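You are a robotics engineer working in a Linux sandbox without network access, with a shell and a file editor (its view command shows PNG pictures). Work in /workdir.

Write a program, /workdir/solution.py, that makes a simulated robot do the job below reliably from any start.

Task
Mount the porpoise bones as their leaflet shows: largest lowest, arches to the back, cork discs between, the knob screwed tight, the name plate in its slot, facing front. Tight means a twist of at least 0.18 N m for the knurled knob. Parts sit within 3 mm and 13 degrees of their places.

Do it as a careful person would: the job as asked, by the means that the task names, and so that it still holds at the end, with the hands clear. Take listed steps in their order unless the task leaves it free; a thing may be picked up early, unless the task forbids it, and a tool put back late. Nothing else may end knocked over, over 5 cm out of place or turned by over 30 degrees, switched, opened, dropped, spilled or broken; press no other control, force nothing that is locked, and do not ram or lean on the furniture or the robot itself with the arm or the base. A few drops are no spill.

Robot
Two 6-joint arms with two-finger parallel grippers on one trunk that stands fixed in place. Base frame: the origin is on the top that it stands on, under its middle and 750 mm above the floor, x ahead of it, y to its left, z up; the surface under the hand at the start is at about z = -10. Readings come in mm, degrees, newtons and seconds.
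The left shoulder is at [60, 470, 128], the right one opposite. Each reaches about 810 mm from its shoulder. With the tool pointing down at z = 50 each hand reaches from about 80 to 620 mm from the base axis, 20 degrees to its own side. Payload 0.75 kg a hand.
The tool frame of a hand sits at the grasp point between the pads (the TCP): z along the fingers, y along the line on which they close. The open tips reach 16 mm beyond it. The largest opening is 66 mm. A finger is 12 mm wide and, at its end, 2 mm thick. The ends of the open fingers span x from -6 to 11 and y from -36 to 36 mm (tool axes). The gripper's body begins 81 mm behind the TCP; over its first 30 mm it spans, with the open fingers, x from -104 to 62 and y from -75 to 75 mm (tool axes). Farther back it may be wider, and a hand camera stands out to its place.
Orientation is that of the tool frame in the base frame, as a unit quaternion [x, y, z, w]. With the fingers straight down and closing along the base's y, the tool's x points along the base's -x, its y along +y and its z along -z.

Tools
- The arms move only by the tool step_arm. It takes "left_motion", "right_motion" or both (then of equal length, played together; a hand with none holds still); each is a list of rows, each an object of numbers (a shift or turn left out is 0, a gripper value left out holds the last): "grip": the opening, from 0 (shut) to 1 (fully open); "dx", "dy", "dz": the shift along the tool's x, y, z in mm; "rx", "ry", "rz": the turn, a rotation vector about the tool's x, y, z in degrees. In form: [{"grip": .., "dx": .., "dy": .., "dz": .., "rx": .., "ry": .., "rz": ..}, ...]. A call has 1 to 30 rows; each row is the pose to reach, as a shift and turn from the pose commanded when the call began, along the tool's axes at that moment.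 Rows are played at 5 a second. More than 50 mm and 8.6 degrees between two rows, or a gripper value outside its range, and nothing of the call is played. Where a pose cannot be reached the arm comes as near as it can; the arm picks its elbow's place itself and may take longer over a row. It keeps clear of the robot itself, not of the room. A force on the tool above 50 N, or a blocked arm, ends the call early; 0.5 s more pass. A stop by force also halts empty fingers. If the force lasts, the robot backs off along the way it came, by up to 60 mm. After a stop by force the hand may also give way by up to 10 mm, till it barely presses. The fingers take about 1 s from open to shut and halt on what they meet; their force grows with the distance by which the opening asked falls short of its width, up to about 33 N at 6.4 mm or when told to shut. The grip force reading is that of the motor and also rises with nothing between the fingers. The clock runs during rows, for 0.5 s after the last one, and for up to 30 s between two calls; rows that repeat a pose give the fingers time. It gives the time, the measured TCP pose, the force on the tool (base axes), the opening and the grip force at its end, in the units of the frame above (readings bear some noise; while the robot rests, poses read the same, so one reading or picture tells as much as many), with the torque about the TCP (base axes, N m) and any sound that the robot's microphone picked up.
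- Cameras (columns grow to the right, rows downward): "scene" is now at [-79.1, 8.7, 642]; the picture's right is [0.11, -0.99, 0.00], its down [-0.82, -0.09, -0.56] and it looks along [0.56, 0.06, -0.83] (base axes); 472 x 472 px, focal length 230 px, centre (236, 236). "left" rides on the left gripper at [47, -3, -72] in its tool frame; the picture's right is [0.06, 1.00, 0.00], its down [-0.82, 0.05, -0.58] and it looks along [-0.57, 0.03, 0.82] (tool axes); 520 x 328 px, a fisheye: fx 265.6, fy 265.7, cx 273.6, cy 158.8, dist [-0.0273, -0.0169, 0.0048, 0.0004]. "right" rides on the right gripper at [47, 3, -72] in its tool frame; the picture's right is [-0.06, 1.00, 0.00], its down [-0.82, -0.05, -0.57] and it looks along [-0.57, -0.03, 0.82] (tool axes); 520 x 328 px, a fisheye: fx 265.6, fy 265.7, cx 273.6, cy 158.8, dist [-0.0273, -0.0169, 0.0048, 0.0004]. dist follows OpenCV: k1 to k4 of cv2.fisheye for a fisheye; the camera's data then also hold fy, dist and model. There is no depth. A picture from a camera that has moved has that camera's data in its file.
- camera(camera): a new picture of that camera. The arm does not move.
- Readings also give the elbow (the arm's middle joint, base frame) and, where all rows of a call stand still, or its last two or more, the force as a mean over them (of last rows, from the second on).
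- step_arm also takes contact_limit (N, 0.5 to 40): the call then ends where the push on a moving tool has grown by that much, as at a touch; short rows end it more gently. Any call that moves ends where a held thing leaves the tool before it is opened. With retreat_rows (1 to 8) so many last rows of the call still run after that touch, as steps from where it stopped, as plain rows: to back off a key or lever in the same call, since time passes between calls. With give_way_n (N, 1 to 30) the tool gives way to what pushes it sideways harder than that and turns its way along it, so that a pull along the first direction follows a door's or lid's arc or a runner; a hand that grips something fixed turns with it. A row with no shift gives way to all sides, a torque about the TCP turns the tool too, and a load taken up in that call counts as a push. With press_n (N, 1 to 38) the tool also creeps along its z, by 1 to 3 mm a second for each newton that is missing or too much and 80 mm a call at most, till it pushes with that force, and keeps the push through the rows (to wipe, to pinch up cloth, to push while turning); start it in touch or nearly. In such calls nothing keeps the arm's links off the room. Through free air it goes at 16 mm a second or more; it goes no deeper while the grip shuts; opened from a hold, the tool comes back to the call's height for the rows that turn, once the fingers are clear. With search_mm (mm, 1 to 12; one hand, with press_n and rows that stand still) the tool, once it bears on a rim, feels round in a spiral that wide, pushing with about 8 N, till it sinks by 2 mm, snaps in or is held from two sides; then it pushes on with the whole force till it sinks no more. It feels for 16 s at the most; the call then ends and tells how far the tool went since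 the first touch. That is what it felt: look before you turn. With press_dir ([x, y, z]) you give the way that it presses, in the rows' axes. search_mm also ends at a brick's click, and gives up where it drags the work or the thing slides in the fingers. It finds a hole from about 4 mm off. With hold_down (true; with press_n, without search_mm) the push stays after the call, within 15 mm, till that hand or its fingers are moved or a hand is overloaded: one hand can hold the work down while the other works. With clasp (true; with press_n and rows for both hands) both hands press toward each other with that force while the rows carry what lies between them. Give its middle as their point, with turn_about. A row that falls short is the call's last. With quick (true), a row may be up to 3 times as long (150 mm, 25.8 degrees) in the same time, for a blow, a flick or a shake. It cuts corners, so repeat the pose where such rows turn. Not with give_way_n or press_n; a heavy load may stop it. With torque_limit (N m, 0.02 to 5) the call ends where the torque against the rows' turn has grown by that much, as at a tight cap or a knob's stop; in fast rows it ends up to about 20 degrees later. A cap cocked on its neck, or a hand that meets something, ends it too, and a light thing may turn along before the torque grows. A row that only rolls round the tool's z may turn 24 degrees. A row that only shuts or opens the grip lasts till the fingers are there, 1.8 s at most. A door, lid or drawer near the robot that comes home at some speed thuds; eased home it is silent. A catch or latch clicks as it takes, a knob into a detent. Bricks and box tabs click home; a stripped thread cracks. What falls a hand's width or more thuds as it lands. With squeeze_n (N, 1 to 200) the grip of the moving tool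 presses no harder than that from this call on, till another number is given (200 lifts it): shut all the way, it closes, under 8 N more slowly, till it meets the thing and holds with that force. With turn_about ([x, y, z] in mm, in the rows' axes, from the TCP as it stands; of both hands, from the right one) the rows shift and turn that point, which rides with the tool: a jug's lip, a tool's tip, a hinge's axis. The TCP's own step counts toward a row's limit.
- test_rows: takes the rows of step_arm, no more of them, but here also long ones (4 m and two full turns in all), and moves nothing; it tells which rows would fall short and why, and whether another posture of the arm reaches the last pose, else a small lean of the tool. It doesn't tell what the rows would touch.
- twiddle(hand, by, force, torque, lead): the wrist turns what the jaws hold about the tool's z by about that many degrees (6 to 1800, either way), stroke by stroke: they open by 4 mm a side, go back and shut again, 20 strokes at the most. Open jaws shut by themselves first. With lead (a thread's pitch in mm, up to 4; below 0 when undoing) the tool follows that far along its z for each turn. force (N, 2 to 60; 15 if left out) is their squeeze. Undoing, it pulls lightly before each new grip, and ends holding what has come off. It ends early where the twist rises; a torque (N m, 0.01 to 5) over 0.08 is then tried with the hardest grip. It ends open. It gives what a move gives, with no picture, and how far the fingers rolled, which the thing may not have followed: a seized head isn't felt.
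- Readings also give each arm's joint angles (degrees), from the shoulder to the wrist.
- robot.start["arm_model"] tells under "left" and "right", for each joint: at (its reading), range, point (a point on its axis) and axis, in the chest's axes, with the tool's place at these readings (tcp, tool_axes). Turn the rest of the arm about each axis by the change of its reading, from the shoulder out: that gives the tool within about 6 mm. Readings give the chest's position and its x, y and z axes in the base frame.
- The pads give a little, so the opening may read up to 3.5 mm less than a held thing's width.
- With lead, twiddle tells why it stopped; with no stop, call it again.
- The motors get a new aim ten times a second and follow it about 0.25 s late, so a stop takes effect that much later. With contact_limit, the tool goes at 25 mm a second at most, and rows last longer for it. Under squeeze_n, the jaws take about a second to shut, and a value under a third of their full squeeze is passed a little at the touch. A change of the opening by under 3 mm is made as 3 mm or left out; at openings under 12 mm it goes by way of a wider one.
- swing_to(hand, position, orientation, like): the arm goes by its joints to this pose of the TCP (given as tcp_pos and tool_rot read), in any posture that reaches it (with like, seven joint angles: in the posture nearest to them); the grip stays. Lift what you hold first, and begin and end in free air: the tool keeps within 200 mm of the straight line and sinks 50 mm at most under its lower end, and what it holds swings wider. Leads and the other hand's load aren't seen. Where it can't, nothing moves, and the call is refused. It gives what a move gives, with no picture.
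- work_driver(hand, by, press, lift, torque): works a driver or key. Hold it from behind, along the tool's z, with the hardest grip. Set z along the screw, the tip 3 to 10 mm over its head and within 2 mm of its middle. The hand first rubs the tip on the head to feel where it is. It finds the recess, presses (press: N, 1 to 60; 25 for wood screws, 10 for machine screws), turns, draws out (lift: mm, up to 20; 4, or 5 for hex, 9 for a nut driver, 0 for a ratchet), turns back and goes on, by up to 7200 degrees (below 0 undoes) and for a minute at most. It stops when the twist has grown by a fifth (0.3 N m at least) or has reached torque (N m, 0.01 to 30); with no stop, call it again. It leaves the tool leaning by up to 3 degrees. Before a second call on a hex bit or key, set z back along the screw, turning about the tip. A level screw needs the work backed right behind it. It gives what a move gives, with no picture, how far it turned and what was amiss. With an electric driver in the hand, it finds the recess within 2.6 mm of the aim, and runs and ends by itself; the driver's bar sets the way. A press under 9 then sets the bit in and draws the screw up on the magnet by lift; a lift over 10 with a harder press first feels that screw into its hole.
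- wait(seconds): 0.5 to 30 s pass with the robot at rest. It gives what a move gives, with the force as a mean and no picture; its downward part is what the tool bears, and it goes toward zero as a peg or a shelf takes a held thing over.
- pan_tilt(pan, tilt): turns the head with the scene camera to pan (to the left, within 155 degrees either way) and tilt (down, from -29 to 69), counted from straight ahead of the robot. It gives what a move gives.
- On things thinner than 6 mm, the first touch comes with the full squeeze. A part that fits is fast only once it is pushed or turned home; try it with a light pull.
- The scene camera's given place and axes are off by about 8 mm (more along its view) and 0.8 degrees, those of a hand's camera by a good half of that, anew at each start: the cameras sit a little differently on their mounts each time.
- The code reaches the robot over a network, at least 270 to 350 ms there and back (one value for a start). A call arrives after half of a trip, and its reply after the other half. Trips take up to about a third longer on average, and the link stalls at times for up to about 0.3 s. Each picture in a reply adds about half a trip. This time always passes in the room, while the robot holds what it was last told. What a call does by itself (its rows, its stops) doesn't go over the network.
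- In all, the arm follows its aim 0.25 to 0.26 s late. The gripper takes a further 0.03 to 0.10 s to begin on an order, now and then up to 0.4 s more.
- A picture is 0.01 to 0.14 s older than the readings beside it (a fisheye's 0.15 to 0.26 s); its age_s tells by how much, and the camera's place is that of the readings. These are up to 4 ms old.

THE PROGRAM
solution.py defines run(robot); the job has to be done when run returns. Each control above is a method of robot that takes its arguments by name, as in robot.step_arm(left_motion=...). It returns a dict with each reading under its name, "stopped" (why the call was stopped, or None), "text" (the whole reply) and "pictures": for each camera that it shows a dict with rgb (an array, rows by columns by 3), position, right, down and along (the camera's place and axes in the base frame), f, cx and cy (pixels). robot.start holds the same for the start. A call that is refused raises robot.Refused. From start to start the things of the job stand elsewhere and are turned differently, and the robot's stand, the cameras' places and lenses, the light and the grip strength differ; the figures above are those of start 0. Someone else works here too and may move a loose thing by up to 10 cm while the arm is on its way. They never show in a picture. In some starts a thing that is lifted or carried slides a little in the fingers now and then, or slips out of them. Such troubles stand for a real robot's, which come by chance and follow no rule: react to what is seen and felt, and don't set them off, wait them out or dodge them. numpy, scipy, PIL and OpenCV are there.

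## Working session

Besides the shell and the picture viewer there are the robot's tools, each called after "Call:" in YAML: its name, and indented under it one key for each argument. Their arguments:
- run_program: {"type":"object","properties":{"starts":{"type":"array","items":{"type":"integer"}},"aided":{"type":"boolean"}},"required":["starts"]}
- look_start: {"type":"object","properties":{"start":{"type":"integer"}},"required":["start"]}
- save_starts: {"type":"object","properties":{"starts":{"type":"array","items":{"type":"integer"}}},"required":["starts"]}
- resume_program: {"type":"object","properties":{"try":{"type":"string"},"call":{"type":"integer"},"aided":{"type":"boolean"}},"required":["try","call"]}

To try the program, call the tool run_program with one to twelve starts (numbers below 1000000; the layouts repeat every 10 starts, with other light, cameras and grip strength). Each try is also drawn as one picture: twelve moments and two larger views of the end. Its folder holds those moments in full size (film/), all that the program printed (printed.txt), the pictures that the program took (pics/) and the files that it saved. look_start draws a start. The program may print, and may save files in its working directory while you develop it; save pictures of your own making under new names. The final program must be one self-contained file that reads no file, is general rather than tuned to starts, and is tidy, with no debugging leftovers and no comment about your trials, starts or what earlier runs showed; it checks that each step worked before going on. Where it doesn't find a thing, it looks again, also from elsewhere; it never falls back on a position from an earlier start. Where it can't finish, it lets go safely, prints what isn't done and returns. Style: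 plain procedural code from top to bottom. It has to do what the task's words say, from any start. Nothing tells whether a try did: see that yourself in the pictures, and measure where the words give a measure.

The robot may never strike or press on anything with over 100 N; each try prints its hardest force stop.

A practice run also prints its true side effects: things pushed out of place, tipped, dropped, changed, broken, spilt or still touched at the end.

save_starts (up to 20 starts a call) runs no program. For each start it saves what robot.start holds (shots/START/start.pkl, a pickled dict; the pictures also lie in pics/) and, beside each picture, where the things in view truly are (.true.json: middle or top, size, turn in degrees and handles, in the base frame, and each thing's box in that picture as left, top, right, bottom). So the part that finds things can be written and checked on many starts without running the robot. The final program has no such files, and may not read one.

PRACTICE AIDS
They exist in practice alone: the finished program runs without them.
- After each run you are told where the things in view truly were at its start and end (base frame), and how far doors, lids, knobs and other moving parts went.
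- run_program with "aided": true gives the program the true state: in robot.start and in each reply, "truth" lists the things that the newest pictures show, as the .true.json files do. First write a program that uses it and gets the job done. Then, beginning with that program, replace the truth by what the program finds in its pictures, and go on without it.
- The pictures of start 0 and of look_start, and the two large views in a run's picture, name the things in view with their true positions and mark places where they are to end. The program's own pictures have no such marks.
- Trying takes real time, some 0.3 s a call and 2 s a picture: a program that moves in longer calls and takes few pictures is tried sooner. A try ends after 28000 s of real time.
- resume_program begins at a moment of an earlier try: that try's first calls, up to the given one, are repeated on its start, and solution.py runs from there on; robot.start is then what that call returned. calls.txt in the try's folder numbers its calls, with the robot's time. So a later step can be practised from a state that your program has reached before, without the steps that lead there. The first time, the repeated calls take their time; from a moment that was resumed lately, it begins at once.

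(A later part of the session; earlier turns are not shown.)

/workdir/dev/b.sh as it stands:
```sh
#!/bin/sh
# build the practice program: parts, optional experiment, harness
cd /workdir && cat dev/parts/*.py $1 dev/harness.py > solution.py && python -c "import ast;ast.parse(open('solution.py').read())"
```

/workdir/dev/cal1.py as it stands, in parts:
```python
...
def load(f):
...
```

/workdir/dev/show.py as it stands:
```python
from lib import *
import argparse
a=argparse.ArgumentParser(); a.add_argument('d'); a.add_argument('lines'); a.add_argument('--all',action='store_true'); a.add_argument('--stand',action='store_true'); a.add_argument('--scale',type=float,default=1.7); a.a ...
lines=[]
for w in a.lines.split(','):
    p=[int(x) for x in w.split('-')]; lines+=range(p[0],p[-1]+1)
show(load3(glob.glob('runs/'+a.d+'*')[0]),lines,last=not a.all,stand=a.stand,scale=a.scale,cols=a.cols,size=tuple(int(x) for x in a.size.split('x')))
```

Call:
run_program:
  starts: [70,71,72,73,74,75,76,77,78,79]

```text
start 70: the program ran to its end; ended at 1056 s after 588 calls; force stops 0; side effects: none; picture: runs/029_start70/film.png
truly, at the start (base frame, mm): largest vertebra middle [414.0, -162.0, 8.0], turned -84.0 degrees; cork disc middle [191.0, 98.0, 7.0], turned -88.0 degrees; second largest vertebra middle [395.0, 231.0, 8.0], turned -94.0 degrees; cork disc middle [193.0, 50.0, 7.0], turned -88.0 degrees; third largest vertebra middle [261.0, 284.0, 7.0], turned -144.0 degrees; cork disc middle [195.0, 2.0, 7.0], turned -88.0 degrees; third smallest vertebra middle [293.0, -224.0, 7.0], turned -123.0 degrees; cork disc middle [197.0, -47.0, 7.0], turned -88.0 degrees; second smallest vertebra middle [302.0, -75.0, 6.0], turned -81.0 degrees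; cork disc middle [199.0, -95.0, 7.0], turned -88.0 degrees; smallest vertebra middle [325.0, 137.0, 6.0], turned -93.0 degrees; name plate middle [182.0, 205.0, 9.0], turned -88.0 degrees; knurled knob middle [193.0, -164.0, 6.0], turned -33.0 degrees; bone display stand middle [320.0, 31.0, 95.0], turned -88.0 degrees; tail bone project board middle [407.0, 35.0, -3.0], turned -88.0 degrees; tail bone leaflet middle [555.0, 43.0, 122.0], turned -88.0 degrees
truly, at the end (base frame, mm): largest vertebra middle [348.0, 33.0, 39.0], turned -87.0 degrees; cork disc middle [325.0, 31.0, 54.0], turned -96.0 degrees; second largest vertebra middle [395.0, 231.0, 8.0], turned -94.0 degrees; cork disc middle [193.0, 50.0, 7.0], turned -88.0 degrees; third largest vertebra middle [261.0, 284.0, 7.0], turned -144.0 degrees; cork disc middle [195.0, 2.0, 7.0], turned -88.0 degrees; third smallest vertebra middle [293.0, -224.0, 7.0], turned -123.0 degrees; cork disc middle [197.0, -47.0, 7.0], turned -88.0 degrees; second smallest vertebra middle [302.0, -75.0, 6.0], turned -81.0 degrees; cork disc middle [199.0, -95.0, 7.0], turned -88.0 degrees; smallest vertebra middle [325.0, 137.0, 6.0], turned -93.0 degrees; name plate middle [274.0, 29.0, 32.0], turned -88.0 degrees; knurled knob middle [193.0, -164.0, 6.0], turned -33.0 degrees
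bone 1: stopped in row 8 (right hand): the held thing left the tool
cork disc 1: the cork disc 1 does not lie on the part below
cork disc 1: not found, or not lying so that it can be mounted
Not done: cork disc 1, bone 2, cork disc 2, bone 3, cork disc 3, bone 4, cork disc 4, bone 5, cork disc 5, bone 6, knob

start 71: the program ran to its end; ended at 1288 s after 661 calls; force stops 0; side effects: none; picture: runs/029_start71/film.png
truly, at the start (base frame, mm): largest vertebra middle [329.0, -262.0, 14.0], turned -90.0 degrees; cork disc middle [133.0, 27.0, 13.0], turned -94.0 degrees; second largest vertebra middle [354.0, 138.0, 13.0], turned -100.0 degrees; cork disc middle [130.0, -22.0, 13.0], turned -94.0 degrees; third largest vertebra middle [239.0, 195.0, 13.0], turned 125.0 degrees; cork disc middle [126.0, -71.0, 13.0], turned -94.0 degrees; third smallest vertebra middle [105.0, -340.0, 9.0], turned 141.0 degrees; cork disc middle [123.0, -121.0, 13.0], turned -94.0 degrees; second smallest vertebra middle [225.0, -161.0, 12.0], turned -87.0 degrees; cork disc middle [119.0, -170.0, 13.0], turned -94.0 degrees; smallest vertebra middle [178.0, 62.0, 11.0], turned 177.0 degrees; name plate middle [136.0, 135.0, 15.0], turned -94.0 degrees; knurled knob middle [114.0, -249.0, 12.0], turned -94.0 degrees; bone display stand middle [256.0, -56.0, 102.0], turned -94.0 degrees; tail bone project board middle [344.0, -62.0, 3.0], turned -94.0 degrees; tail bone leaflet middle [498.0, -73.0, 132.0], turned -94.0 degrees
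truly, at the end (base frame, mm): largest vertebra middle [284.0, -58.0, 45.0], turned -94.0 degrees; second largest vertebra middle [281.0, -58.0, 74.0], turned -95.0 degrees; third largest vertebra middle [278.0, -57.0, 102.0], turned -93.0 degrees; third smallest vertebra middle [275.0, -57.0, 129.0], turned -95.0 degrees; second smallest vertebra middle [273.0, -57.0, 155.0], turned -94.0 degrees; smallest vertebra middle [269.0, -57.0, 180.0], turned -95.0 degrees; name plate middle [210.0, -53.0, 38.0], turned -94.0 degrees; knurled knob middle [261.0, -56.0, 201.0], turned 95.0 degrees; bone display stand middle [256.0, -56.0, 102.0], turned -94.0 degrees
All parts are mounted.

start 72: the program ran to its end; ended at 1435 s after 776 calls; force stops 0; side effects: none; picture: runs/029_start72/film.png
truly, at the start (base frame, mm): largest vertebra middle [477.0, -180.0, 14.0], turned -88.0 degrees; cork disc middle [265.0, 34.0, 12.0], turned -89.0 degrees; second largest vertebra middle [435.0, 196.0, 13.0], turned 91.0 degrees; cork disc middle [266.0, -14.0, 12.0], turned -89.0 degrees; third largest vertebra middle [325.0, 194.0, 12.0], turned 97.0 degrees; cork disc middle [267.0, -61.0, 12.0], turned -89.0 degrees; third smallest vertebra middle [328.0, -313.0, 12.0], turned 176.0 degrees; cork disc middle [268.0, -109.0, 12.0], turned -89.0 degrees; second smallest vertebra middle [316.0, -180.0, 12.0], turned -109.0 degrees; cork disc middle [270.0, -157.0, 12.0], turned -89.0 degrees; smallest vertebra middle [397.0, 70.0, 11.0], turned -94.0 degrees; name plate middle [258.0, 139.0, 15.0], turned -89.0 degrees; knurled knob middle [243.0, -224.0, 12.0], turned 24.0 degrees
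truly, at the end (base frame, mm): largest vertebra middle [415.0, -35.0, 44.0], turned -92.0 degrees; second largest vertebra middle [412.0, -35.0, 72.0], turned -91.0 degrees; cork disc middle [393.0, -34.0, 86.0], turned -129.0 degrees; third largest vertebra middle [410.0, -34.0, 99.0], turned -88.0 degrees; cork disc middle [392.0, -34.0, 112.0], turned -53.0 degrees; third smallest vertebra middle [407.0, -35.0, 125.0], turned -91.0 degrees; second smallest vertebra middle [404.0, -34.0, 150.0], turned -92.0 degrees; smallest vertebra middle [401.0, -35.0, 175.0], turned -91.0 degrees; name plate middle [343.0, -34.0, 37.0], turned -90.0 degrees; knurled knob middle [392.0, -34.0, 194.0], turned 5.0 degrees
All parts are mounted.

start 73: the program ran to its end; ended at 1340 s after 726 calls; force stops 0; side effects: none; picture: runs/029_start73/film.png
truly, at the start (base frame, mm): largest vertebra middle [363.0, -324.0, 9.0], turned -92.0 degrees; cork disc middle [158.0, 18.0, 10.0], turned -89.0 degrees; second largest vertebra middle [357.0, 141.0, 11.0], turned -95.0 degrees; cork disc middle [159.0, -29.0, 10.0], turned -89.0 degrees; third largest vertebra middle [243.0, 228.0, 7.0], turned 73.0 degrees; cork disc middle [160.0, -75.0, 10.0], turned -89.0 degrees; third smallest vertebra middle [199.0, -329.0, 6.0], turned -5.0 degrees; cork disc middle [161.0, -122.0, 10.0], turned -89.0 degrees; second smallest vertebra middle [328.0, -204.0, 10.0], turned 99.0 degrees; cork disc middle [162.0, -169.0, 10.0], turned -89.0 degrees; smallest vertebra middle [210.0, 113.0, 9.0], turned -105.0 degrees; name plate middle [152.0, 121.0, 13.0], turned -89.0 degrees; knurled knob middle [155.0, -260.0, 10.0], turned -76.0 degrees
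truly, at the end (base frame, mm): largest vertebra middle [305.0, -49.0, 41.0], turned -90.0 degrees; second largest vertebra middle [303.0, -49.0, 69.0], turned -90.0 degrees; third largest vertebra middle [300.0, -49.0, 95.0], turned -90.0 degrees; third smallest vertebra middle [297.0, -49.0, 121.0], turned -90.0 degrees; second smallest vertebra middle [294.0, -49.0, 145.0], turned -91.0 degrees; smallest vertebra middle [291.0, -49.0, 169.0], turned -92.0 degrees; name plate middle [235.0, -49.0, 34.0], turned -90.0 degrees; knurled knob middle [283.0, -49.0, 188.0], turned -84.0 degrees; bone display stand middle [278.0, -49.0, 95.0], turned -90.0 degrees
bone 4: the bone 4 is not where it was
All parts are mounted.

start 74: the program ran to its end; ended at 1629 s after 870 calls; force stops 0; side effects: none; picture: runs/029_start74/film.png
truly, at the start (base frame, mm): largest vertebra middle [462.0, -371.0, 15.0], turned -162.0 degrees; cork disc middle [224.0, 25.0, 14.0], turned -94.0 degrees; second largest vertebra middle [454.0, 142.0, 15.0], turned -100.0 degrees; cork disc middle [220.0, -26.0, 14.0], turned -94.0 degrees; third largest vertebra middle [323.0, 154.0, 14.0], turned -89.0 degrees; cork disc middle [217.0, -77.0, 14.0], turned -94.0 degrees; third smallest vertebra middle [308.0, -343.0, 14.0], turned 92.0 degrees; cork disc middle [213.0, -128.0, 14.0], turned -94.0 degrees; second smallest vertebra middle [405.0, -228.0, 13.0], turned 58.0 degrees; cork disc middle [210.0, -179.0, 14.0], turned -94.0 degrees; smallest vertebra middle [308.0, 56.0, 13.0], turned -100.0 degrees; name plate middle [226.0, 138.0, 17.0], turned -94.0 degrees; knurled knob middle [212.0, -232.0, 13.0], turned 15.0 degrees; bone display stand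 middle [352.0, -60.0, 108.0], turned -94.0 degrees; tail bone project board middle [444.0, -67.0, 4.0], turned -94.0 degrees
truly, at the end (base frame, mm): largest vertebra middle [381.0, -60.0, 48.0], turned -96.0 degrees; cork disc middle [357.0, -58.0, 149.0], turned -136.0 degrees; second largest vertebra middle [378.0, -60.0, 78.0], turned -97.0 degrees; cork disc middle [356.0, -58.0, 122.0], turned -107.0 degrees; third largest vertebra middle [375.0, -60.0, 107.0], turned -98.0 degrees; cork disc middle [357.0, -58.0, 93.0], turned -42.0 degrees; third smallest vertebra middle [372.0, -60.0, 135.0], turned -99.0 degrees; cork disc middle [357.0, -58.0, 176.0], turned -77.0 degrees; second smallest vertebra middle [369.0, -60.0, 163.0], turned -100.0 degrees; cork disc middle [356.0, -58.0, 63.0], turned -94.0 degrees; smallest vertebra middle [366.0, -60.0, 189.0], turned -100.0 degrees; name plate middle [304.0, -52.0, 40.0], turned -96.0 degrees; knurled knob middle [357.0, -58.0, 210.0], turned -63.0 degrees
cork disc 1: stopped in row 8 (left hand): the held thing left the tool
bone 6: the stand is not where it was
All parts are mounted.

start 75: the program ran to its end; ended at 1385 s after 757 calls; force stops 0; side effects: none; picture: runs/029_start75/film.png
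truly, at the start (base frame, mm): largest vertebra middle [371.0, -222.0, 10.0], turned -79.0 degrees; cork disc middle [119.0, 29.0, 9.0], turned -83.0 degrees; second largest vertebra middle [300.0, 135.0, 10.0], turned -94.0 degrees; cork disc middle [125.0, -21.0, 9.0], turned -83.0 degrees; third largest vertebra middle [272.0, 271.0, 5.0], turned -62.0 degrees; cork disc middle [131.0, -71.0, 9.0], turned -83.0 degrees; third smallest vertebra middle [249.0, -280.0, 9.0], turned 126.0 degrees; cork disc middle [137.0, -121.0, 9.0], turned -83.0 degrees; second smallest vertebra middle [248.0, -141.0, 8.0], turned -76.0 degrees; cork disc middle [143.0, -171.0, 9.0], turned -83.0 degrees; smallest vertebra middle [364.0, -56.0, 8.0], turned -170.0 degrees; name plate middle [101.0, 138.0, 11.0], turned -83.0 degrees; knurled knob middle [153.0, -250.0, 8.0], turned -83.0 degrees; bone display stand middle [258.0, -30.0, 101.0], turned -83.0 degrees; tail bone project board middle [347.0, -19.0, -1.0], turned -83.0 degrees; tail bone leaflet middle [502.0, 0.0, 128.0], turned -83.0 degrees
truly, at the end (base frame, mm): largest vertebra middle [287.0, -30.0, 42.0], turned -83.0 degrees; cork disc middle [263.0, -33.0, 141.0], turned -128.0 degrees; second largest vertebra middle [284.0, -30.0, 72.0], turned -83.0 degrees; cork disc middle [263.0, -33.0, 167.0], turned -106.0 degrees; third largest vertebra middle [281.0, -30.0, 100.0], turned -83.0 degrees; cork disc middle [263.0, -32.0, 114.0], turned -46.0 degrees; third smallest vertebra middle [278.0, -31.0, 128.0], turned -83.0 degrees; cork disc middle [263.0, -33.0, 86.0], turned -80.0 degrees; second smallest vertebra middle [275.0, -31.0, 154.0], turned -83.0 degrees; smallest vertebra middle [272.0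, -32.0, 180.0], turned -84.0 degrees; name plate middle [211.0, -39.0, 35.0], turned -83.0 degrees; knurled knob middle [263.0, -33.0, 201.0], turned 142.0 degrees
All parts are mounted.

start 76: the program ran to its end; ended at 1362 s after 708 calls; force stops 0; side effects: none; picture: runs/029_start76/film.png
truly, at the start (base frame, mm): largest vertebra middle [404.0, -311.0, 12.0], turned -88.0 degrees; cork disc middle [183.0, -13.0, 11.0], turned -92.0 degrees; second largest vertebra middle [434.0, 168.0, 12.0], turned 1.0 degrees; cork disc middle [181.0, -65.0, 11.0], turned -92.0 degrees; third largest vertebra middle [296.0, 192.0, 11.0], turned -83.0 degrees; cork disc middle [180.0, -118.0, 11.0], turned -92.0 degrees; third smallest vertebra middle [275.0, -354.0, 11.0], turned 24.0 degrees; cork disc middle [178.0, -170.0, 11.0], turned -92.0 degrees; second smallest vertebra middle [289.0, -209.0, 10.0], turned -85.0 degrees; cork disc middle [177.0, -223.0, 11.0], turned -92.0 degrees; smallest vertebra middle [177.0, 184.0, 9.0], turned 32.0 degrees; name plate middle [181.0, 103.0, 14.0], turned -92.0 degrees; knurled knob middle [171.0, -279.0, 10.0], turned 165.0 degrees; bone display stand middle [317.0, -95.0, 107.0], turned -92.0 degrees; tail bone project board middle [411.0, -98.0, 1.0], turned -92.0 degrees; tail bone leaflet middle [570.0, -100.0, 122.0], turned -93.0 degrees
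truly, at the end (base frame, mm): largest vertebra middle [348.0, -94.0, 46.0], turned -93.0 degrees; cork disc middle [323.0, -93.0, 121.0], turned -130.0 degrees; second largest vertebra middle [345.0, -93.0, 77.0], turned -91.0 degrees; cork disc middle [323.0, -92.0, 149.0], turned -129.0 degrees; third largest vertebra middle [341.0, -93.0, 107.0], turned -93.0 degrees; cork disc middle [323.0, -92.0, 92.0], turned -69.0 degrees; third smallest vertebra middle [339.0, -92.0, 135.0], turned -92.0 degrees; cork disc middle [323.0, -92.0, 177.0], turned -66.0 degrees; second smallest vertebra middle [336.0, -93.0, 163.0], turned -93.0 degrees; smallest vertebra middle [332.0, -93.0, 190.0], turned -93.0 degrees; name plate middle [268.0, -89.0, 38.0], turned -93.0 degrees; knurled knob middle [323.0, -92.0, 211.0], turned 81.0 degrees; bone display stand middle [318.0, -92.0, 107.0], turned -93.0 degrees
knob: the fingers missed the stand
All parts are mounted.

start 77: the program ran to its end; ended at 1424 s after 714 calls; force stops 0; side effects: none; picture: runs/029_start77/film.png
truly, at the start (base frame, mm): largest vertebra middle [346.0, -219.0, 17.0], turned -87.0 degrees; cork disc middle [143.0, 47.0, 15.0], turned -91.0 degrees; second largest vertebra middle [349.0, 165.0, 16.0], turned -97.0 degrees; cork disc middle [142.0, 0.0, 15.0], turned -91.0 degrees; third largest vertebra middle [123.0, 263.0, 12.0], turned 1.0 degrees; cork disc middle [141.0, -47.0, 16.0], turned -91.0 degrees; third smallest vertebra middle [208.0, -287.0, 15.0], turned -128.0 degrees; cork disc middle [141.0, -95.0, 16.0], turned -91.0 degrees; second smallest vertebra middle [241.0, -128.0, 15.0], turned -84.0 degrees; cork disc middle [140.0, -142.0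, 16.0], turned -91.0 degrees; smallest vertebra middle [216.0, 109.0, 14.0], turned 19.0 degrees; name plate middle [140.0, 152.0, 18.0], turned -91.0 degrees; knurled knob middle [120.0, -211.0, 15.0], turned -56.0 degrees
truly, at the end (base frame, mm): largest vertebra middle [292.0, -25.0, 47.0], turned -90.0 degrees; second largest vertebra middle [290.0, -26.0, 75.0], turned -91.0 degrees; third largest vertebra middle [287.0, -25.0, 102.0], turned -91.0 degrees; third smallest vertebra middle [284.0, -25.0, 128.0], turned -91.0 degrees; second smallest vertebra middle [282.0, -25.0, 153.0], turned -91.0 degrees; smallest vertebra middle [278.0, -26.0, 177.0], turned -93.0 degrees; name plate middle [220.0, -25.0, 40.0], turned -91.0 degrees; knurled knob middle [270.0, -25.0, 196.0], turned -152.0 degrees
All parts are mounted.

start 78: the program ran to its end; ended at 1327 s after 736 calls; force stops 0; side effects: none; picture: runs/029_start78/film.png
truly, at the start (base frame, mm): largest vertebra middle [417.0, -325.0, 15.0], turned -90.0 degrees; cork disc middle [205.0, -9.0, 14.0], turned -94.0 degrees; second largest vertebra middle [447.0, 111.0, 15.0], turned -100.0 degrees; cork disc middle [201.0, -63.0, 14.0], turned -94.0 degrees; third largest vertebra middle [329.0, 126.0, 14.0], turned -171.0 degrees; cork disc middle [197.0, -116.0, 14.0], turned -94.0 degrees; third smallest vertebra middle [284.0, -379.0, 14.0], turned -107.0 degrees; cork disc middle [193.0, -170.0, 14.0], turned -94.0 degrees; second smallest vertebra middle [305.0, -214.0, 13.0], turned -87.0 degrees; cork disc middle [189.0, -223.0, 14.0], turned -94.0 degrees; smallest vertebra middle [357.0, 17.0, 13.0], turned -99.0 degrees; name plate middle [209.0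, 109.0, 17.0], turned -94.0 degrees; knurled knob middle [183.0, -288.0, 13.0], turned 40.0 degrees; bone display stand middle [338.0, -100.0, 112.0], turned -94.0 degrees; tail bone project board middle [435.0, -107.0, 4.0], turned -94.0 degrees; tail bone leaflet middle [603.0, -120.0, 128.0], turned -94.0 degrees
truly, at the end (base frame, mm): largest vertebra middle [369.0, -104.0, 50.0], turned -96.0 degrees; cork disc middle [344.0, -101.0, 184.0], turned -116.0 degrees; second largest vertebra middle [366.0, -104.0, 82.0], turned -96.0 degrees; cork disc middle [344.0, -102.0, 127.0], turned -116.0 degrees; third largest vertebra middle [363.0, -103.0, 112.0], turned -95.0 degrees; cork disc middle [344.0, -101.0, 156.0], turned -134.0 degrees; third smallest vertebra middle [360.0, -103.0, 142.0], turned -95.0 degrees; cork disc middle [344.0, -101.0, 97.0], turned -150.0 degrees; second smallest vertebra middle [356.0, -103.0, 170.0], turned -96.0 degrees; cork disc middle [344.0, -101.0, 66.0], turned -70.0 degrees; smallest vertebra middle [353.0, -102.0, 197.0], turned -96.0 degrees; name plate middle [288.0, -96.0, 42.0], turned -96.0 degrees; knurled knob middle [344.0, -101.0, 220.0], turned -3.0 degrees; bone display stand middle [339.0, -101.0, 112.0], turned -96.0 degrees
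All parts are mounted.

start 79: the program ran to its end; ended at 1551 s after 855 calls; force stops 0; side effects: none; picture: runs/029_start79/film.png
truly, at the start (base frame, mm): largest vertebra middle [455.0, -243.0, 10.0], turned -79.0 degrees; cork disc middle [189.0, 26.0, 9.0], turned -83.0 degrees; second largest vertebra middle [403.0, 188.0, 10.0], turned -89.0 degrees; cork disc middle [195.0, -27.0, 9.0], turned -83.0 degrees; third largest vertebra middle [267.0, 176.0, 9.0], turned -78.0 degrees; cork disc middle [201.0, -80.0, 9.0], turned -83.0 degrees; third smallest vertebra middle [344.0, -263.0, 8.0], turned 22.0 degrees; cork disc middle [207.0, -133.0, 9.0], turned -83.0 degrees; second smallest vertebra middle [325.0, -156.0, 8.0], turned -76.0 degrees; cork disc middle [214.0, -186.0, 9.0], turned -83.0 degrees; smallest vertebra middle [333.0, 79.0, 7.0], turned -88.0 degrees; name plate middle [171.0, 142.0, 12.0], turned -83.0 degrees; knurled knob middle [223.0, -271.0, 8.0], turned -83.0 degrees
truly, at the end (base frame, mm): largest vertebra middle [367.0, -35.0, 44.0], turned -85.0 degrees; second largest vertebra middle [364.0, -34.0, 76.0], turned -83.0 degrees; third largest vertebra middle [361.0, -36.0, 106.0], turned -87.0 degrees; third smallest vertebra middle [358.0, -36.0, 135.0], turned -88.0 degrees; second smallest vertebra middle [355.0, -37.0, 163.0], turned -88.0 degrees; smallest vertebra middle [352.0, -37.0, 191.0], turned -90.0 degrees; name plate middle [287.0, -43.0, 36.0], turned -84.0 degrees; knurled knob middle [342.0, -37.0, 213.0], turned -16.0 degrees
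bone 1: the stand is not where it was
bone 1: the stand is not where it was
All parts are mounted.
```

```bash
cd /workdir; ls runs/029_start70; grep -n "camera" runs/029_start70/calls.txt | sed -n '48,92p' | cut -c1-50 | awk '{printf "%s | ", $0} END {print ""}'; ls runs/029_start70/pics | grep png | sed -n '48,95p' | tr '\n' ' '
```

```text
calls.txt
film
film.png
pics
printed.txt
solution.py
105:105 217.3 s camera | 108:108 224.9 s camera | 110:110 227.7 s camera | 114:114 232.9 s camera | 118:118 238.5 s camera | 126:126 252.8 s camera | 128:128 256.9 s camera | 131:131 262.4 s camera | 133:133 265.5 s camera | 135:135 268.0 s camera | 137:137 270.8 s camera | 139:139 273.6 s camera | 141:141 276.1 s camera | 143:143 279.1 s camera | 145:145 285.2 s camera | 147:147 288.9 s camera | 149:149 292.6 s camera | 153:153 301.2 s camera | 155:155 303.9 s camera | 157:157 308.0 s camera | 159:159 311.7 s camera | 161:161 314.4 s camera | 163:163 316.9 s camera | 165:165 321.2 s camera | 167:167 324.3 s camera | 169:169 326.8 s camera | 171:171 329.8 s camera | 173:173 333.3 s camera | 175:175 336.2 s camera | 177:177 341.1 s camera | 179:179 343.8 s camera | 181:181 346.7 s camera | 183:183 350.0 s camera | 185:185 353.5 s camera | 187:187 357.4 s camera | 189:189 361.3 s camera | 191:191 363.9 s camera | 195:195 371.3 s camera | 197:197 374.0 s camera | 199:199 378.1 s camera | 201:201 381.8 s camera | 203:203 384.4 s camera | 205:205 386.9 s camera | 207:207 391.2 s camera | 209:209 394.3 s camera | 
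123_right.png 125_right.png 127_right.png 129_right.png 133_right.png 135_right.png 140_right.png 144_right.png 153_right.png 155_right.png 159_right.png 161_right.png 163_right.png 165_right.png 168_right.png 170_right.png 172_right.png 174_right.png 177_right.png 179_right.png 183_left.png 185_left.png 188_left.png 190_left.png 192_left.png 194_left.png 197_left.png 199_left.png 201_left.png 203_left.png 205_left.png 207_left.png 210_left.png 212_left.png 214_left.png 216_left.png 218_left.png 220_left.png 223_left.png 225_left.png 229_right.png 231_right.png 233_right.png 236_right.png 238_right.png 240_right.png 242_right.png 244_right.png 
```

View /workdir/runs/029_start70/film.png

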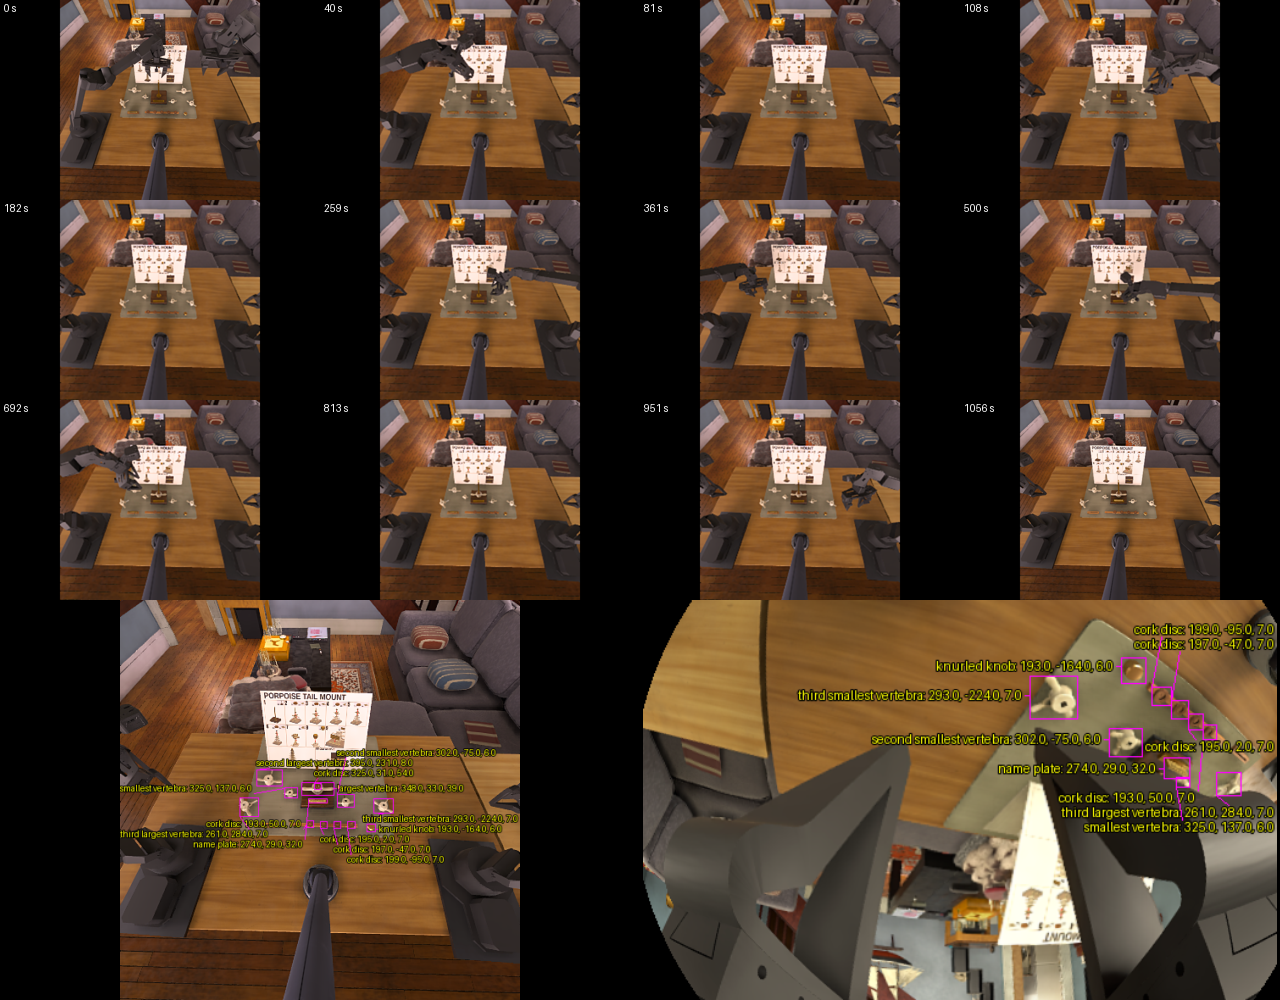

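```bash
cd /workdir && dev/b.sh && echo built
```

```text
built
```

Call:
run_program:
  starts: [70,74,76,79]
  aided: true

```text
start 70: the program ran to its end; ended at 1699 s after 953 calls; force stops 0; side effects: none; picture: runs/030_start70/film.png
truly, at the start (base frame, mm): largest vertebra middle [414.0, -162.0, 8.0], turned -84.0 degrees; cork disc middle [191.0, 98.0, 7.0], turned -88.0 degrees; second largest vertebra middle [395.0, 231.0, 8.0], turned -94.0 degrees; cork disc middle [193.0, 50.0, 7.0], turned -88.0 degrees; third largest vertebra middle [261.0, 284.0, 7.0], turned -144.0 degrees; cork disc middle [195.0, 2.0, 7.0], turned -88.0 degrees; third smallest vertebra middle [293.0, -224.0, 7.0], turned -123.0 degrees; cork disc middle [197.0, -47.0, 7.0], turned -88.0 degrees; second smallest vertebra middle [302.0, -75.0, 6.0], turned -81.0 degrees; cork disc middle [199.0, -95.0, 7.0], turned -88.0 degrees; smallest vertebra middle [325.0, 137.0, 6.0], turned -93.0 degrees; name plate middle [182.0, 205.0, 9.0], turned -88.0 degrees; knurled knob middle [193.0, -164.0, 6.0], turned -33.0 degrees; bone display stand middle [320.0, 31.0, 95.0], turned -88.0 degrees; tail bone project board middle [407.0, 35.0, -3.0], turned -88.0 degrees; tail bone leaflet middle [555.0, 43.0, 122.0], turned -88.0 degrees
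truly, at the end (base frame, mm): largest vertebra middle [348.0, 28.0, 39.0], turned -88.0 degrees; second largest vertebra middle [345.0, 28.0, 67.0], turned -89.0 degrees; third largest vertebra middle [342.0, 27.0, 95.0], turned -89.0 degrees; third smallest vertebra middle [339.0, 27.0, 122.0], turned -90.0 degrees; second smallest vertebra middle [336.0, 27.0, 147.0], turned -91.0 degrees; smallest vertebra middle [333.0, 27.0, 172.0], turned -93.0 degrees; name plate middle [274.0, 24.0, 32.0], turned -86.0 degrees; knurled knob middle [324.0, 27.0, 192.0], turned -143.0 degrees
792 name plate: stopped in row 4 (right hand): the held thing left the tool
All parts are mounted.

start 74: the program ran to its end; ended at 1392 s after 746 calls; force stops 0; side effects: none; picture: runs/030_start74/film.png
truly, at the start (base frame, mm): largest vertebra middle [462.0, -371.0, 15.0], turned -162.0 degrees; cork disc middle [224.0, 25.0, 14.0], turned -94.0 degrees; second largest vertebra middle [454.0, 142.0, 15.0], turned -100.0 degrees; cork disc middle [220.0, -26.0, 14.0], turned -94.0 degrees; third largest vertebra middle [323.0, 154.0, 14.0], turned -89.0 degrees; cork disc middle [217.0, -77.0, 14.0], turned -94.0 degrees; third smallest vertebra middle [308.0, -343.0, 14.0], turned 92.0 degrees; cork disc middle [213.0, -128.0, 14.0], turned -94.0 degrees; second smallest vertebra middle [405.0, -228.0, 13.0], turned 58.0 degrees; cork disc middle [210.0, -179.0, 14.0], turned -94.0 degrees; smallest vertebra middle [308.0, 56.0, 13.0], turned -100.0 degrees; name plate middle [226.0, 138.0, 17.0], turned -94.0 degrees; knurled knob middle [212.0, -232.0, 13.0], turned 15.0 degrees; bone display stand middle [352.0, -60.0, 108.0], turned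 -94.0 degrees; tail bone project board middle [444.0, -67.0, 4.0], turned -94.0 degrees
truly, at the end (base frame, mm): largest vertebra middle [382.0, -61.0, 48.0], turned -97.0 degrees; cork disc middle [358.0, -58.0, 176.0], turned -137.0 degrees; second largest vertebra middle [379.0, -61.0, 78.0], turned -98.0 degrees; cork disc middle [358.0, -59.0, 122.0], turned -112.0 degrees; third largest vertebra middle [376.0, -61.0, 107.0], turned -98.0 degrees; cork disc middle [357.0, -58.0, 93.0], turned -50.0 degrees; third smallest vertebra middle [373.0, -61.0, 135.0], turned -98.0 degrees; cork disc middle [358.0, -58.0, 149.0], turned -70.0 degrees; second smallest vertebra middle [370.0, -60.0, 163.0], turned -100.0 degrees; smallest vertebra middle [367.0, -60.0, 189.0], turned -101.0 degrees; name plate middle [305.0, -52.0, 40.0], turned -97.0 degrees; knurled knob middle [358.0, -58.0, 210.0], turned -60.0 degrees
All parts are mounted.

start 76: the program ran to its end; ended at 1451 s after 803 calls; force stops 0; side effects: none; picture: runs/030_start76/film.png
truly, at the start (base frame, mm): largest vertebra middle [404.0, -311.0, 12.0], turned -88.0 degrees; cork disc middle [183.0, -13.0, 11.0], turned -92.0 degrees; second largest vertebra middle [434.0, 168.0, 12.0], turned 1.0 degrees; cork disc middle [181.0, -65.0, 11.0], turned -92.0 degrees; third largest vertebra middle [296.0, 192.0, 11.0], turned -83.0 degrees; cork disc middle [180.0, -118.0, 11.0], turned -92.0 degrees; third smallest vertebra middle [275.0, -354.0, 11.0], turned 24.0 degrees; cork disc middle [178.0, -170.0, 11.0], turned -92.0 degrees; second smallest vertebra middle [289.0, -209.0, 10.0], turned -85.0 degrees; cork disc middle [177.0, -223.0, 11.0], turned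 -92.0 degrees; smallest vertebra middle [177.0, 184.0, 9.0], turned 32.0 degrees; name plate middle [181.0, 103.0, 14.0], turned -92.0 degrees; knurled knob middle [171.0, -279.0, 10.0], turned 165.0 degrees; bone display stand middle [317.0, -95.0, 107.0], turned -92.0 degrees; tail bone project board middle [411.0, -98.0, 1.0], turned -92.0 degrees; tail bone leaflet middle [570.0, -100.0, 122.0], turned -93.0 degrees
truly, at the end (base frame, mm): largest vertebra middle [347.0, -96.0, 46.0], turned -91.0 degrees; cork disc middle [322.0, -96.0, 92.0], turned -147.0 degrees; second largest vertebra middle [344.0, -96.0, 77.0], turned -92.0 degrees; cork disc middle [322.0, -96.0, 149.0], turned -127.0 degrees; third largest vertebra middle [341.0, -96.0, 106.0], turned -92.0 degrees; cork disc middle [322.0, -96.0, 121.0], turned -127.0 degrees; third smallest vertebra middle [337.0, -96.0, 135.0], turned -92.0 degrees; cork disc middle [322.0, -96.0, 176.0], turned -64.0 degrees; second smallest vertebra middle [334.0, -96.0, 162.0], turned -92.0 degrees; cork disc middle [322.0, -96.0, 61.0], turned -66.0 degrees; smallest vertebra middle [331.0, -96.0, 189.0], turned -92.0 degrees; name plate middle [267.0, -94.0, 38.0], turned -92.0 degrees; knurled knob middle [208.0, -346.0, 10.0], turned 164.0 degrees; bone display stand middle [317.0, -96.0, 107.0], turned -92.0 degrees
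496 knob: the knob is not where it was
525 knob: a pose is out of the right hand's reach
554 knob: a pose is out of the right hand's reach
583 knob: a pose is out of the right hand's reach
612 knob: a pose is out of the right hand's reach
641 knob: a pose is out of the right hand's reach
670 knob: a pose is out of the right hand's reach
699 knob: a pose is out of the right hand's reach
728 knob: a pose is out of the right hand's reach
757 knob: a pose is out of the right hand's reach
Not done: knob

start 79: the program ran to its end; ended at 1578 s after 866 calls; force stops 0; side effects: none; picture: runs/030_start79/film.png
truly, at the start (base frame, mm): largest vertebra middle [455.0, -243.0, 10.0], turned -79.0 degrees; cork disc middle [189.0, 26.0, 9.0], turned -83.0 degrees; second largest vertebra middle [403.0, 188.0, 10.0], turned -89.0 degrees; cork disc middle [195.0, -27.0, 9.0], turned -83.0 degrees; third largest vertebra middle [267.0, 176.0, 9.0], turned -78.0 degrees; cork disc middle [201.0, -80.0, 9.0], turned -83.0 degrees; third smallest vertebra middle [344.0, -263.0, 8.0], turned 22.0 degrees; cork disc middle [207.0, -133.0, 9.0], turned -83.0 degrees; second smallest vertebra middle [325.0, -156.0, 8.0], turned -76.0 degrees; cork disc middle [214.0, -186.0, 9.0], turned -83.0 degrees; smallest vertebra middle [333.0, 79.0, 7.0], turned -88.0 degrees; name plate middle [171.0, 142.0, 12.0], turned -83.0 degrees; knurled knob middle [223.0, -271.0, 8.0], turned -83.0 degrees
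truly, at the end (base frame, mm): largest vertebra middle [368.0, -34.0, 44.0], turned -84.0 degrees; second largest vertebra middle [364.0, -34.0, 76.0], turned -83.0 degrees; third largest vertebra middle [362.0, -36.0, 106.0], turned -87.0 degrees; third smallest vertebra middle [358.0, -36.0, 135.0], turned -87.0 degrees; second smallest vertebra middle [355.0, -37.0, 163.0], turned -87.0 degrees; smallest vertebra middle [352.0, -37.0, 191.0], turned -87.0 degrees; name plate middle [287.0, -43.0, 36.0], turned -84.0 degrees; knurled knob middle [342.0, -37.0, 213.0], turned -16.0 degrees
124 bone 1: the stand is not where it was
173 bone 1: the stand is not where it was
225 bone 1: the stand is not where it was
All parts are mounted.
```

```bash
cd /workdir && grep -n "^\[\(49[0-9]\|5[0-5][0-9]\)\]" runs/030_start76/log.txt | cut -c1-170; python - <<'E'
import pickle
L=pickle.load(open('runs/030_start76/log.pkl','rb'))
for k,n,r in L['replies']:
    if 518<=k<=525 and n!='camera': print(k,n,r['right_joint angles'],r['right_tcp_pos'],r['stopped'],'|',r['text'][:330] if 'reach' in r['text'] else '')
E
echo; grep -n "seat" runs/030_start70/log.txt | cut -c1-90; echo; sed -n 17,45p runs/030_start79/log.txt | cut -c1-110 | cat -n
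```

```text
264:[491] stand [-0.4  0.4 -0.  -0.  -0.  -0.8] 0.38
265:[491] seat [ 0.4  0.3 -1.2 -0.  -0.  -1.1] 0.59
266:[491] checkpoint knob
267:[491] plan knob 0.12 right [90]
268:[491] take knob right 80.56 -5.45
269:[496] measure knob 2 [ 0.2  0.1  0.1  0.  -0.   0. ] 0.00
270:[496] TROUBLE the knob is not where it was
271:[496] checkpoint trouble
272:[503] stand [-0.   0.  -0.   0.   0.   0.1] 0.71
273:[518] find knob 0.92 [ 204.9 -346.4   17.1] -0.03 [0. 0. 1.] 0.00
274:[523] stop right None [0.04, 0.02, 0.0] [-0.2, 0.3, 1.2]
275:[525] TROUBLE a pose is out of the right hand's reach
276:[525] checkpoint trouble
277:[532] stand [ 0.  -0.   0.  -0.  -0.  -0.1] 0.65
278:[547] find knob 0.93 [ 205.3 -346.4   17.4] -0.05 [ 0. -0.  1.] 0.00
279:[552] stop right None [-0.06, 0.06, -0.07] [0.1, -0.4, 0.7]
280:[554] TROUBLE a pose is out of the right hand's reach
281:[554] checkpoint trouble
519 step_arm [84.4, -27.4, 0.0, 153.1, -29.9, 60.1, 115.3] [160.6, -327.8, 66.7] None | 
521 step_arm [41.9, -39.9, 0.0, 154.7, -1.5, 54.1, 2.2] [185.2, -363.4, 75.1] None | 
523 step_arm [-1.3, -28.8, 0.0, 151.9, 27.0, 62.3, -110.5] [212.5, -393.1, 73.0] None | t: 910.0
left_tcp_pos: [173.9, 409.5, 269.6]
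left_tool_rot: [0.25, 0.952, -0.02, 0.177]
left_wrist_force: [0.3, -0.7, 0.5]
left_torque: [-0.04, -0.03, -0.05]
left_gripper_width: 38.6
left_finger_force: 0.2
left_joint angles: [35.9, -56.6, 0.0, 124.3, -5.1, 92.4, 5.3]
left_elbow: [-115.9, 598.0, 343.1]
right_tcp_pos: [212.5, -393
524 swing_to [-1.3, -28.8, 0.0, 151.9, 27.0, 62.3, -110.5] [212.5, -393.1, 73.0] None | 
525 swing_to [-1.3, -28.8, 0.0, 151.9, 26.8, 62.3, -110.4] [212.4, -393.4, 72.8] None | 

40:[142] seat [ 0.   0.3  0.   0.  -0.   0.2] 0.78
64:[180] seat [-0.2 -0.1 -0.6  0.   0.   0. ] 0.75
88:[214] seat [-0.  -0.  -0.3  0.  -0.   0.1] 0.79
110:[255] seat [ 0.2 -0.1  0.2  0.   0.   0. ] 0.59
133:[291] seat [ 0.1  0.1 -0.3  0.  -0.   0.2] 0.71
155:[323] seat [ 0.   0.2 -0.8  0.   0.   0. ] 0.78
177:[357] seat [ 0.1  0.3 -0.2  0.  -0.   0.7] 0.47
198:[394] seat [-0.8 -0.  -0.9  0.   0.   0. ] 0.74
219:[425] seat [ 0.   0.  -0.8 -0.   0.  -0.4] 0.58
240:[459] seat [-0.2 -0.3 -0.7  0.   0.   0. ] 0.65
259:[490] seat [-0.1  0.1 -0.3  0.  -0.   0.3] 0.75

     1	[105] checkpoint bone 1
     2	[105] plan bone 1 5.62 right [0]
     3	[105] take bone 1 right 55.16 30.00
     4	[110] measure bone 1 2 [-0.7 -0.2  0.6 -0.   0.   0.1] 0.88
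     5	[113] measure bone 1 3 [-0.1 -0.1 -0.   0.  -0.   0. ] 0.85
     6	[113] measure bone 1 1 [-0.1 -0.1 -0.   0.   0.   0. ] 0.82
     7	[116] before closing [ 0.1 -0.2 -0.1  0.2 -0.1  0.1]
     8	[118] held bone 1 [ 1.2  0.6  0.9 -0.1 -0.7 -0.5] 0.68 0.69
     9	[120] held bone 1 [ 0.   0.  -0.  -0.  -0.1 -0.1] 0.69 0.73
    10	[122] held bone 1 [-0.   0.   0.1 -0.1 -0.1 -0.1] 0.78 0.82
    11	[122] stand [-0.1  0.2 -0.   0.   0.   0. ] 0.35
    12	[122] stand [ 0.   0.6 -0.  -0.   0.   0. ] 0.35
    13	[124] stand [0.  0.4 0.  0.  0.  0. ] 0.28
    14	[124] TROUBLE the stand is not where it was
    15	[124] checkpoint trouble
    16	[135] stand [-0. -0. -0.  0. -0. -0.] 0.86
    17	[150] find bone 1 0.96 [ 418.  -235.    25.7] 5.71 [ 0. -0.  1.] 0.00
    18	[156] measure bone 1 3 [-0.2  0.1  0.1  0.   0.  -0.1] 0.90
    19	[156] measure bone 1 3 [ 0. -0.  0.  0.  0. -0.] 0.92
    20	[156] upturned 0.93 0.65
    21	[156] checkpoint bone 1
    22	[156] plan bone 1 6.41 right [0]
    23	[156] take bone 1 right 50.65 30.00
    24	[161] measure bone 1 2 [-0.2 -0.3  0.4 -0.  -0.   0.1] 0.91
    25	[164] measure bone 1 3 [-0.1 -0.1  0.   0.   0.   0. ] 0.87
    26	[164] measure bone 1 1 [-0.1 -0.1  0.   0.   0.   0. ] 0.83
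    27	[165] before closing [-0.4  0.4 -0.4  0.  -0.2 -0.1]
    28	[167] held bone 1 [ 0.9  0.7  0.6 -0.2 -0.8  0. ] 0.72 0.76
    29	[169] held bone 1 [ 0.   0.  -0.1 -0.  -0.2 -0. ] 0.72 0.77
```

```bash
cd /workdir && python - <<'E'
import pickle
L=pickle.load(open('runs/030_start76/log.pkl','rb'))
for k,n,r in L['replies']:
    if k in (523,552): print(k,r['text'][r['text'].index('head pan'):][:500])
E
grep -n "^523 " runs/030_start76/calls.txt | cut -c1-200; grep -c "stop .* None" runs/0[23]*/log.txt | grep -v ":0"; python dev/show.py 030_start79 27,29 --cols 2 --size 620x480 --scale 1.6; grep -n "\] stand" runs/030_start79/log.txt | awk '{printf "%s ", $NF} END {print ""}'; sed -n 100,130p dev/parts/57_shapes.py; sed -n 1,52p dev/parts/55_fit.py
```

```text
523 head pan, tilt: [-6.0, 62.4]
552 head pan, tilt: [-6.0, 62.4]
523:523 910.0 s step_arm
runs/030_start76/log.txt:9
0.35 0.35 0.28 0.86 0.35 0.35 0.27 0.87 0.35 0.35 0.26 0.82 0.45 0.78 0.89 0.74 0.51 0.73 1.00 0.76 0.00 0.00 0.40 0.67 0.97 0.75 0.82 0.61 0.96 0.72 0.58 0.58 0.89 0.64 0.82 0.51 0.12 0.45 0.73 0.54 0.55 
        seen = (w > z) * (1 - 0.7 * np.array([u < -x, v < -y, u > x, v > y]))
        parts.append(moved(oblong(-x, x, -y, y, z, (2 + int(y / 3), 2 + int(x / 3)), WARM, seen, 0.07), face))
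    edges = np.vstack(parts)
    edges[:, 9] *= edges[:, [2, 5]].min(1) > sizes[1] - 2 * half[2] - 0.1
    return np.vstack([edges, holder_edges(0, -2 * half[2], sizes[0], eye, WARM, sizes[2])])


def stand_edges(sizes, eye):
    """The origin is on the rod's axis, level with the top of the wooden block.
    The second size is the height up to which parts hide the rod."""
    scale, hidden = sizes
    eye, tip = eye / scale, ROD_TIP
    facing = (eye[0] < -62, eye[1] < -60, eye[0] > 52, eye[1] > 60)
    parts = [oblong(-61.2, 51.5, -59, 59, -0.5, (14, 14), WARM, [not f for f in facing]),
             oblong(-62.2, 52.3, -59.9, 59.9, -12, (14, 14), WARM, facing), holder_edges(SLOT_X, 0, 1, eye, LIGHT),
             oblong(SLOT_X - 2.07, SLOT_X + 2.07, -33.2, 33.2, SLOT_TOP, (12, 2), -LIGHT)]
    heights = np.linspace(15, tip - 17, 36)
    parts += [tube(heights[:, None] * UP, 3.78 * np.abs(unit(eye[:2])).sum(), WARM, heights[:-1] > hidden / scale),
              tube(np.linspace(tip - 10, tip - 1.5, 5)[:, None] * UP, 2.2, WARM, hidden / scale < tip),
              rim(2.2, tip - 1, eye, WARM, -1, -0.2 if hidden / scale < tip else -1, 1, 6)]
    edges = np.vstack(parts)
    edges[:, [0, 1, 2, 3, 4, 5, 10]] *= scale
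    return edges



# ---------------------------------------------------------------- fitting outlines to pictures

PALE = np.array([0.0, 0.35, 0.65])    # colour weights that make bone stand out,
WARM = np.array([1.0, -0.2, -0.8])    # brass, cork and wood,
LIGHT = np.array([0.5, 0.5, 0.0])     # and any face against a dark hole


def curve(points, contrast, seen=True, bulge=0.0):
    """Edge pieces along a line of points. The side that contrast favours lies to the left as
    seen from the camera; a rounded edge shows bulge mm to the right of its line."""
    count = len(points) - 1
    return np.column_stack([points[:-1], points[1:], np.broadcast_to(contrast, (count, 3)),
                            np.broadcast_to(seen, count), np.broadcast_to(bulge, count)])


def line(a, b, count, contrast, seen=True, bulge=0.0):
    return curve(np.linspace(a, b, count + 1), contrast, seen, bulge)


def colours(view):
    if "smooth" not in view:
        view["smooth"] = cv2.GaussianBlur(view["rgb"], (0, 0), 0.7)
    return view["smooth"]


def edge_places(shape, placed, sizes, view, camera):
    """The shape's edge pieces, with their middles, left normals and lengths in the picture."""
    t = inv(camera) @ placed
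    edges = shape(sizes, inv(t)[:3, 3])
    ends = apply(t, edges[:, :6].reshape(-1, 2, 3))
    middle = ends.mean(1)
    across = np.cross(middle, ends[:, 1] - ends[:, 0])
    across *= edges[:, 10:] / (np.linalg.norm(across, axis=1, keepdims=True) + 1e-9)
    uv = pixels(view, ends + across[:, None])
    along = uv[:, 1] - uv[:, 0]
    length = np.linalg.norm(along, axis=1) + 1e-9
    return edges, uv.mean(1), along[:, ::-1] * [1, -1] / length[:, None], length


def edge_strength(view, edges, middle, left, length, offsets, any_edge):
    """How plainly each piece's edge shows at each offset along its normal, from 0 to 1."""
    steps = np.arange(offsets[0] - 1, offsets[-1] + 1.1, 0.5)
    uv = middle[:, None] + left[:, None] * steps[:, None]
    aside = (left[:, ::-1] * [1, -1] * np.clip(length / 3, 0.6, 3)[:, None])[:, None]
    rgb = sum(sample(colours(view), uv + k * aside).astype(float) for k in (-1, 0, 1)) / 3
    change = rgb[:, 4:] - rgb[:, :-4]
    rise = np.maximum(np.einsum("nkc,nc->nk", change, edges[:, 6:9]),
                      any_edge * np.linalg.norm(change, axis=2))
    clear = sample(clear_part(view), uv, cv2.INTER_NEAREST)
    return rise / (rise + 14) * np.minimum(clear[:, 4:], clear[:, :-4])
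```

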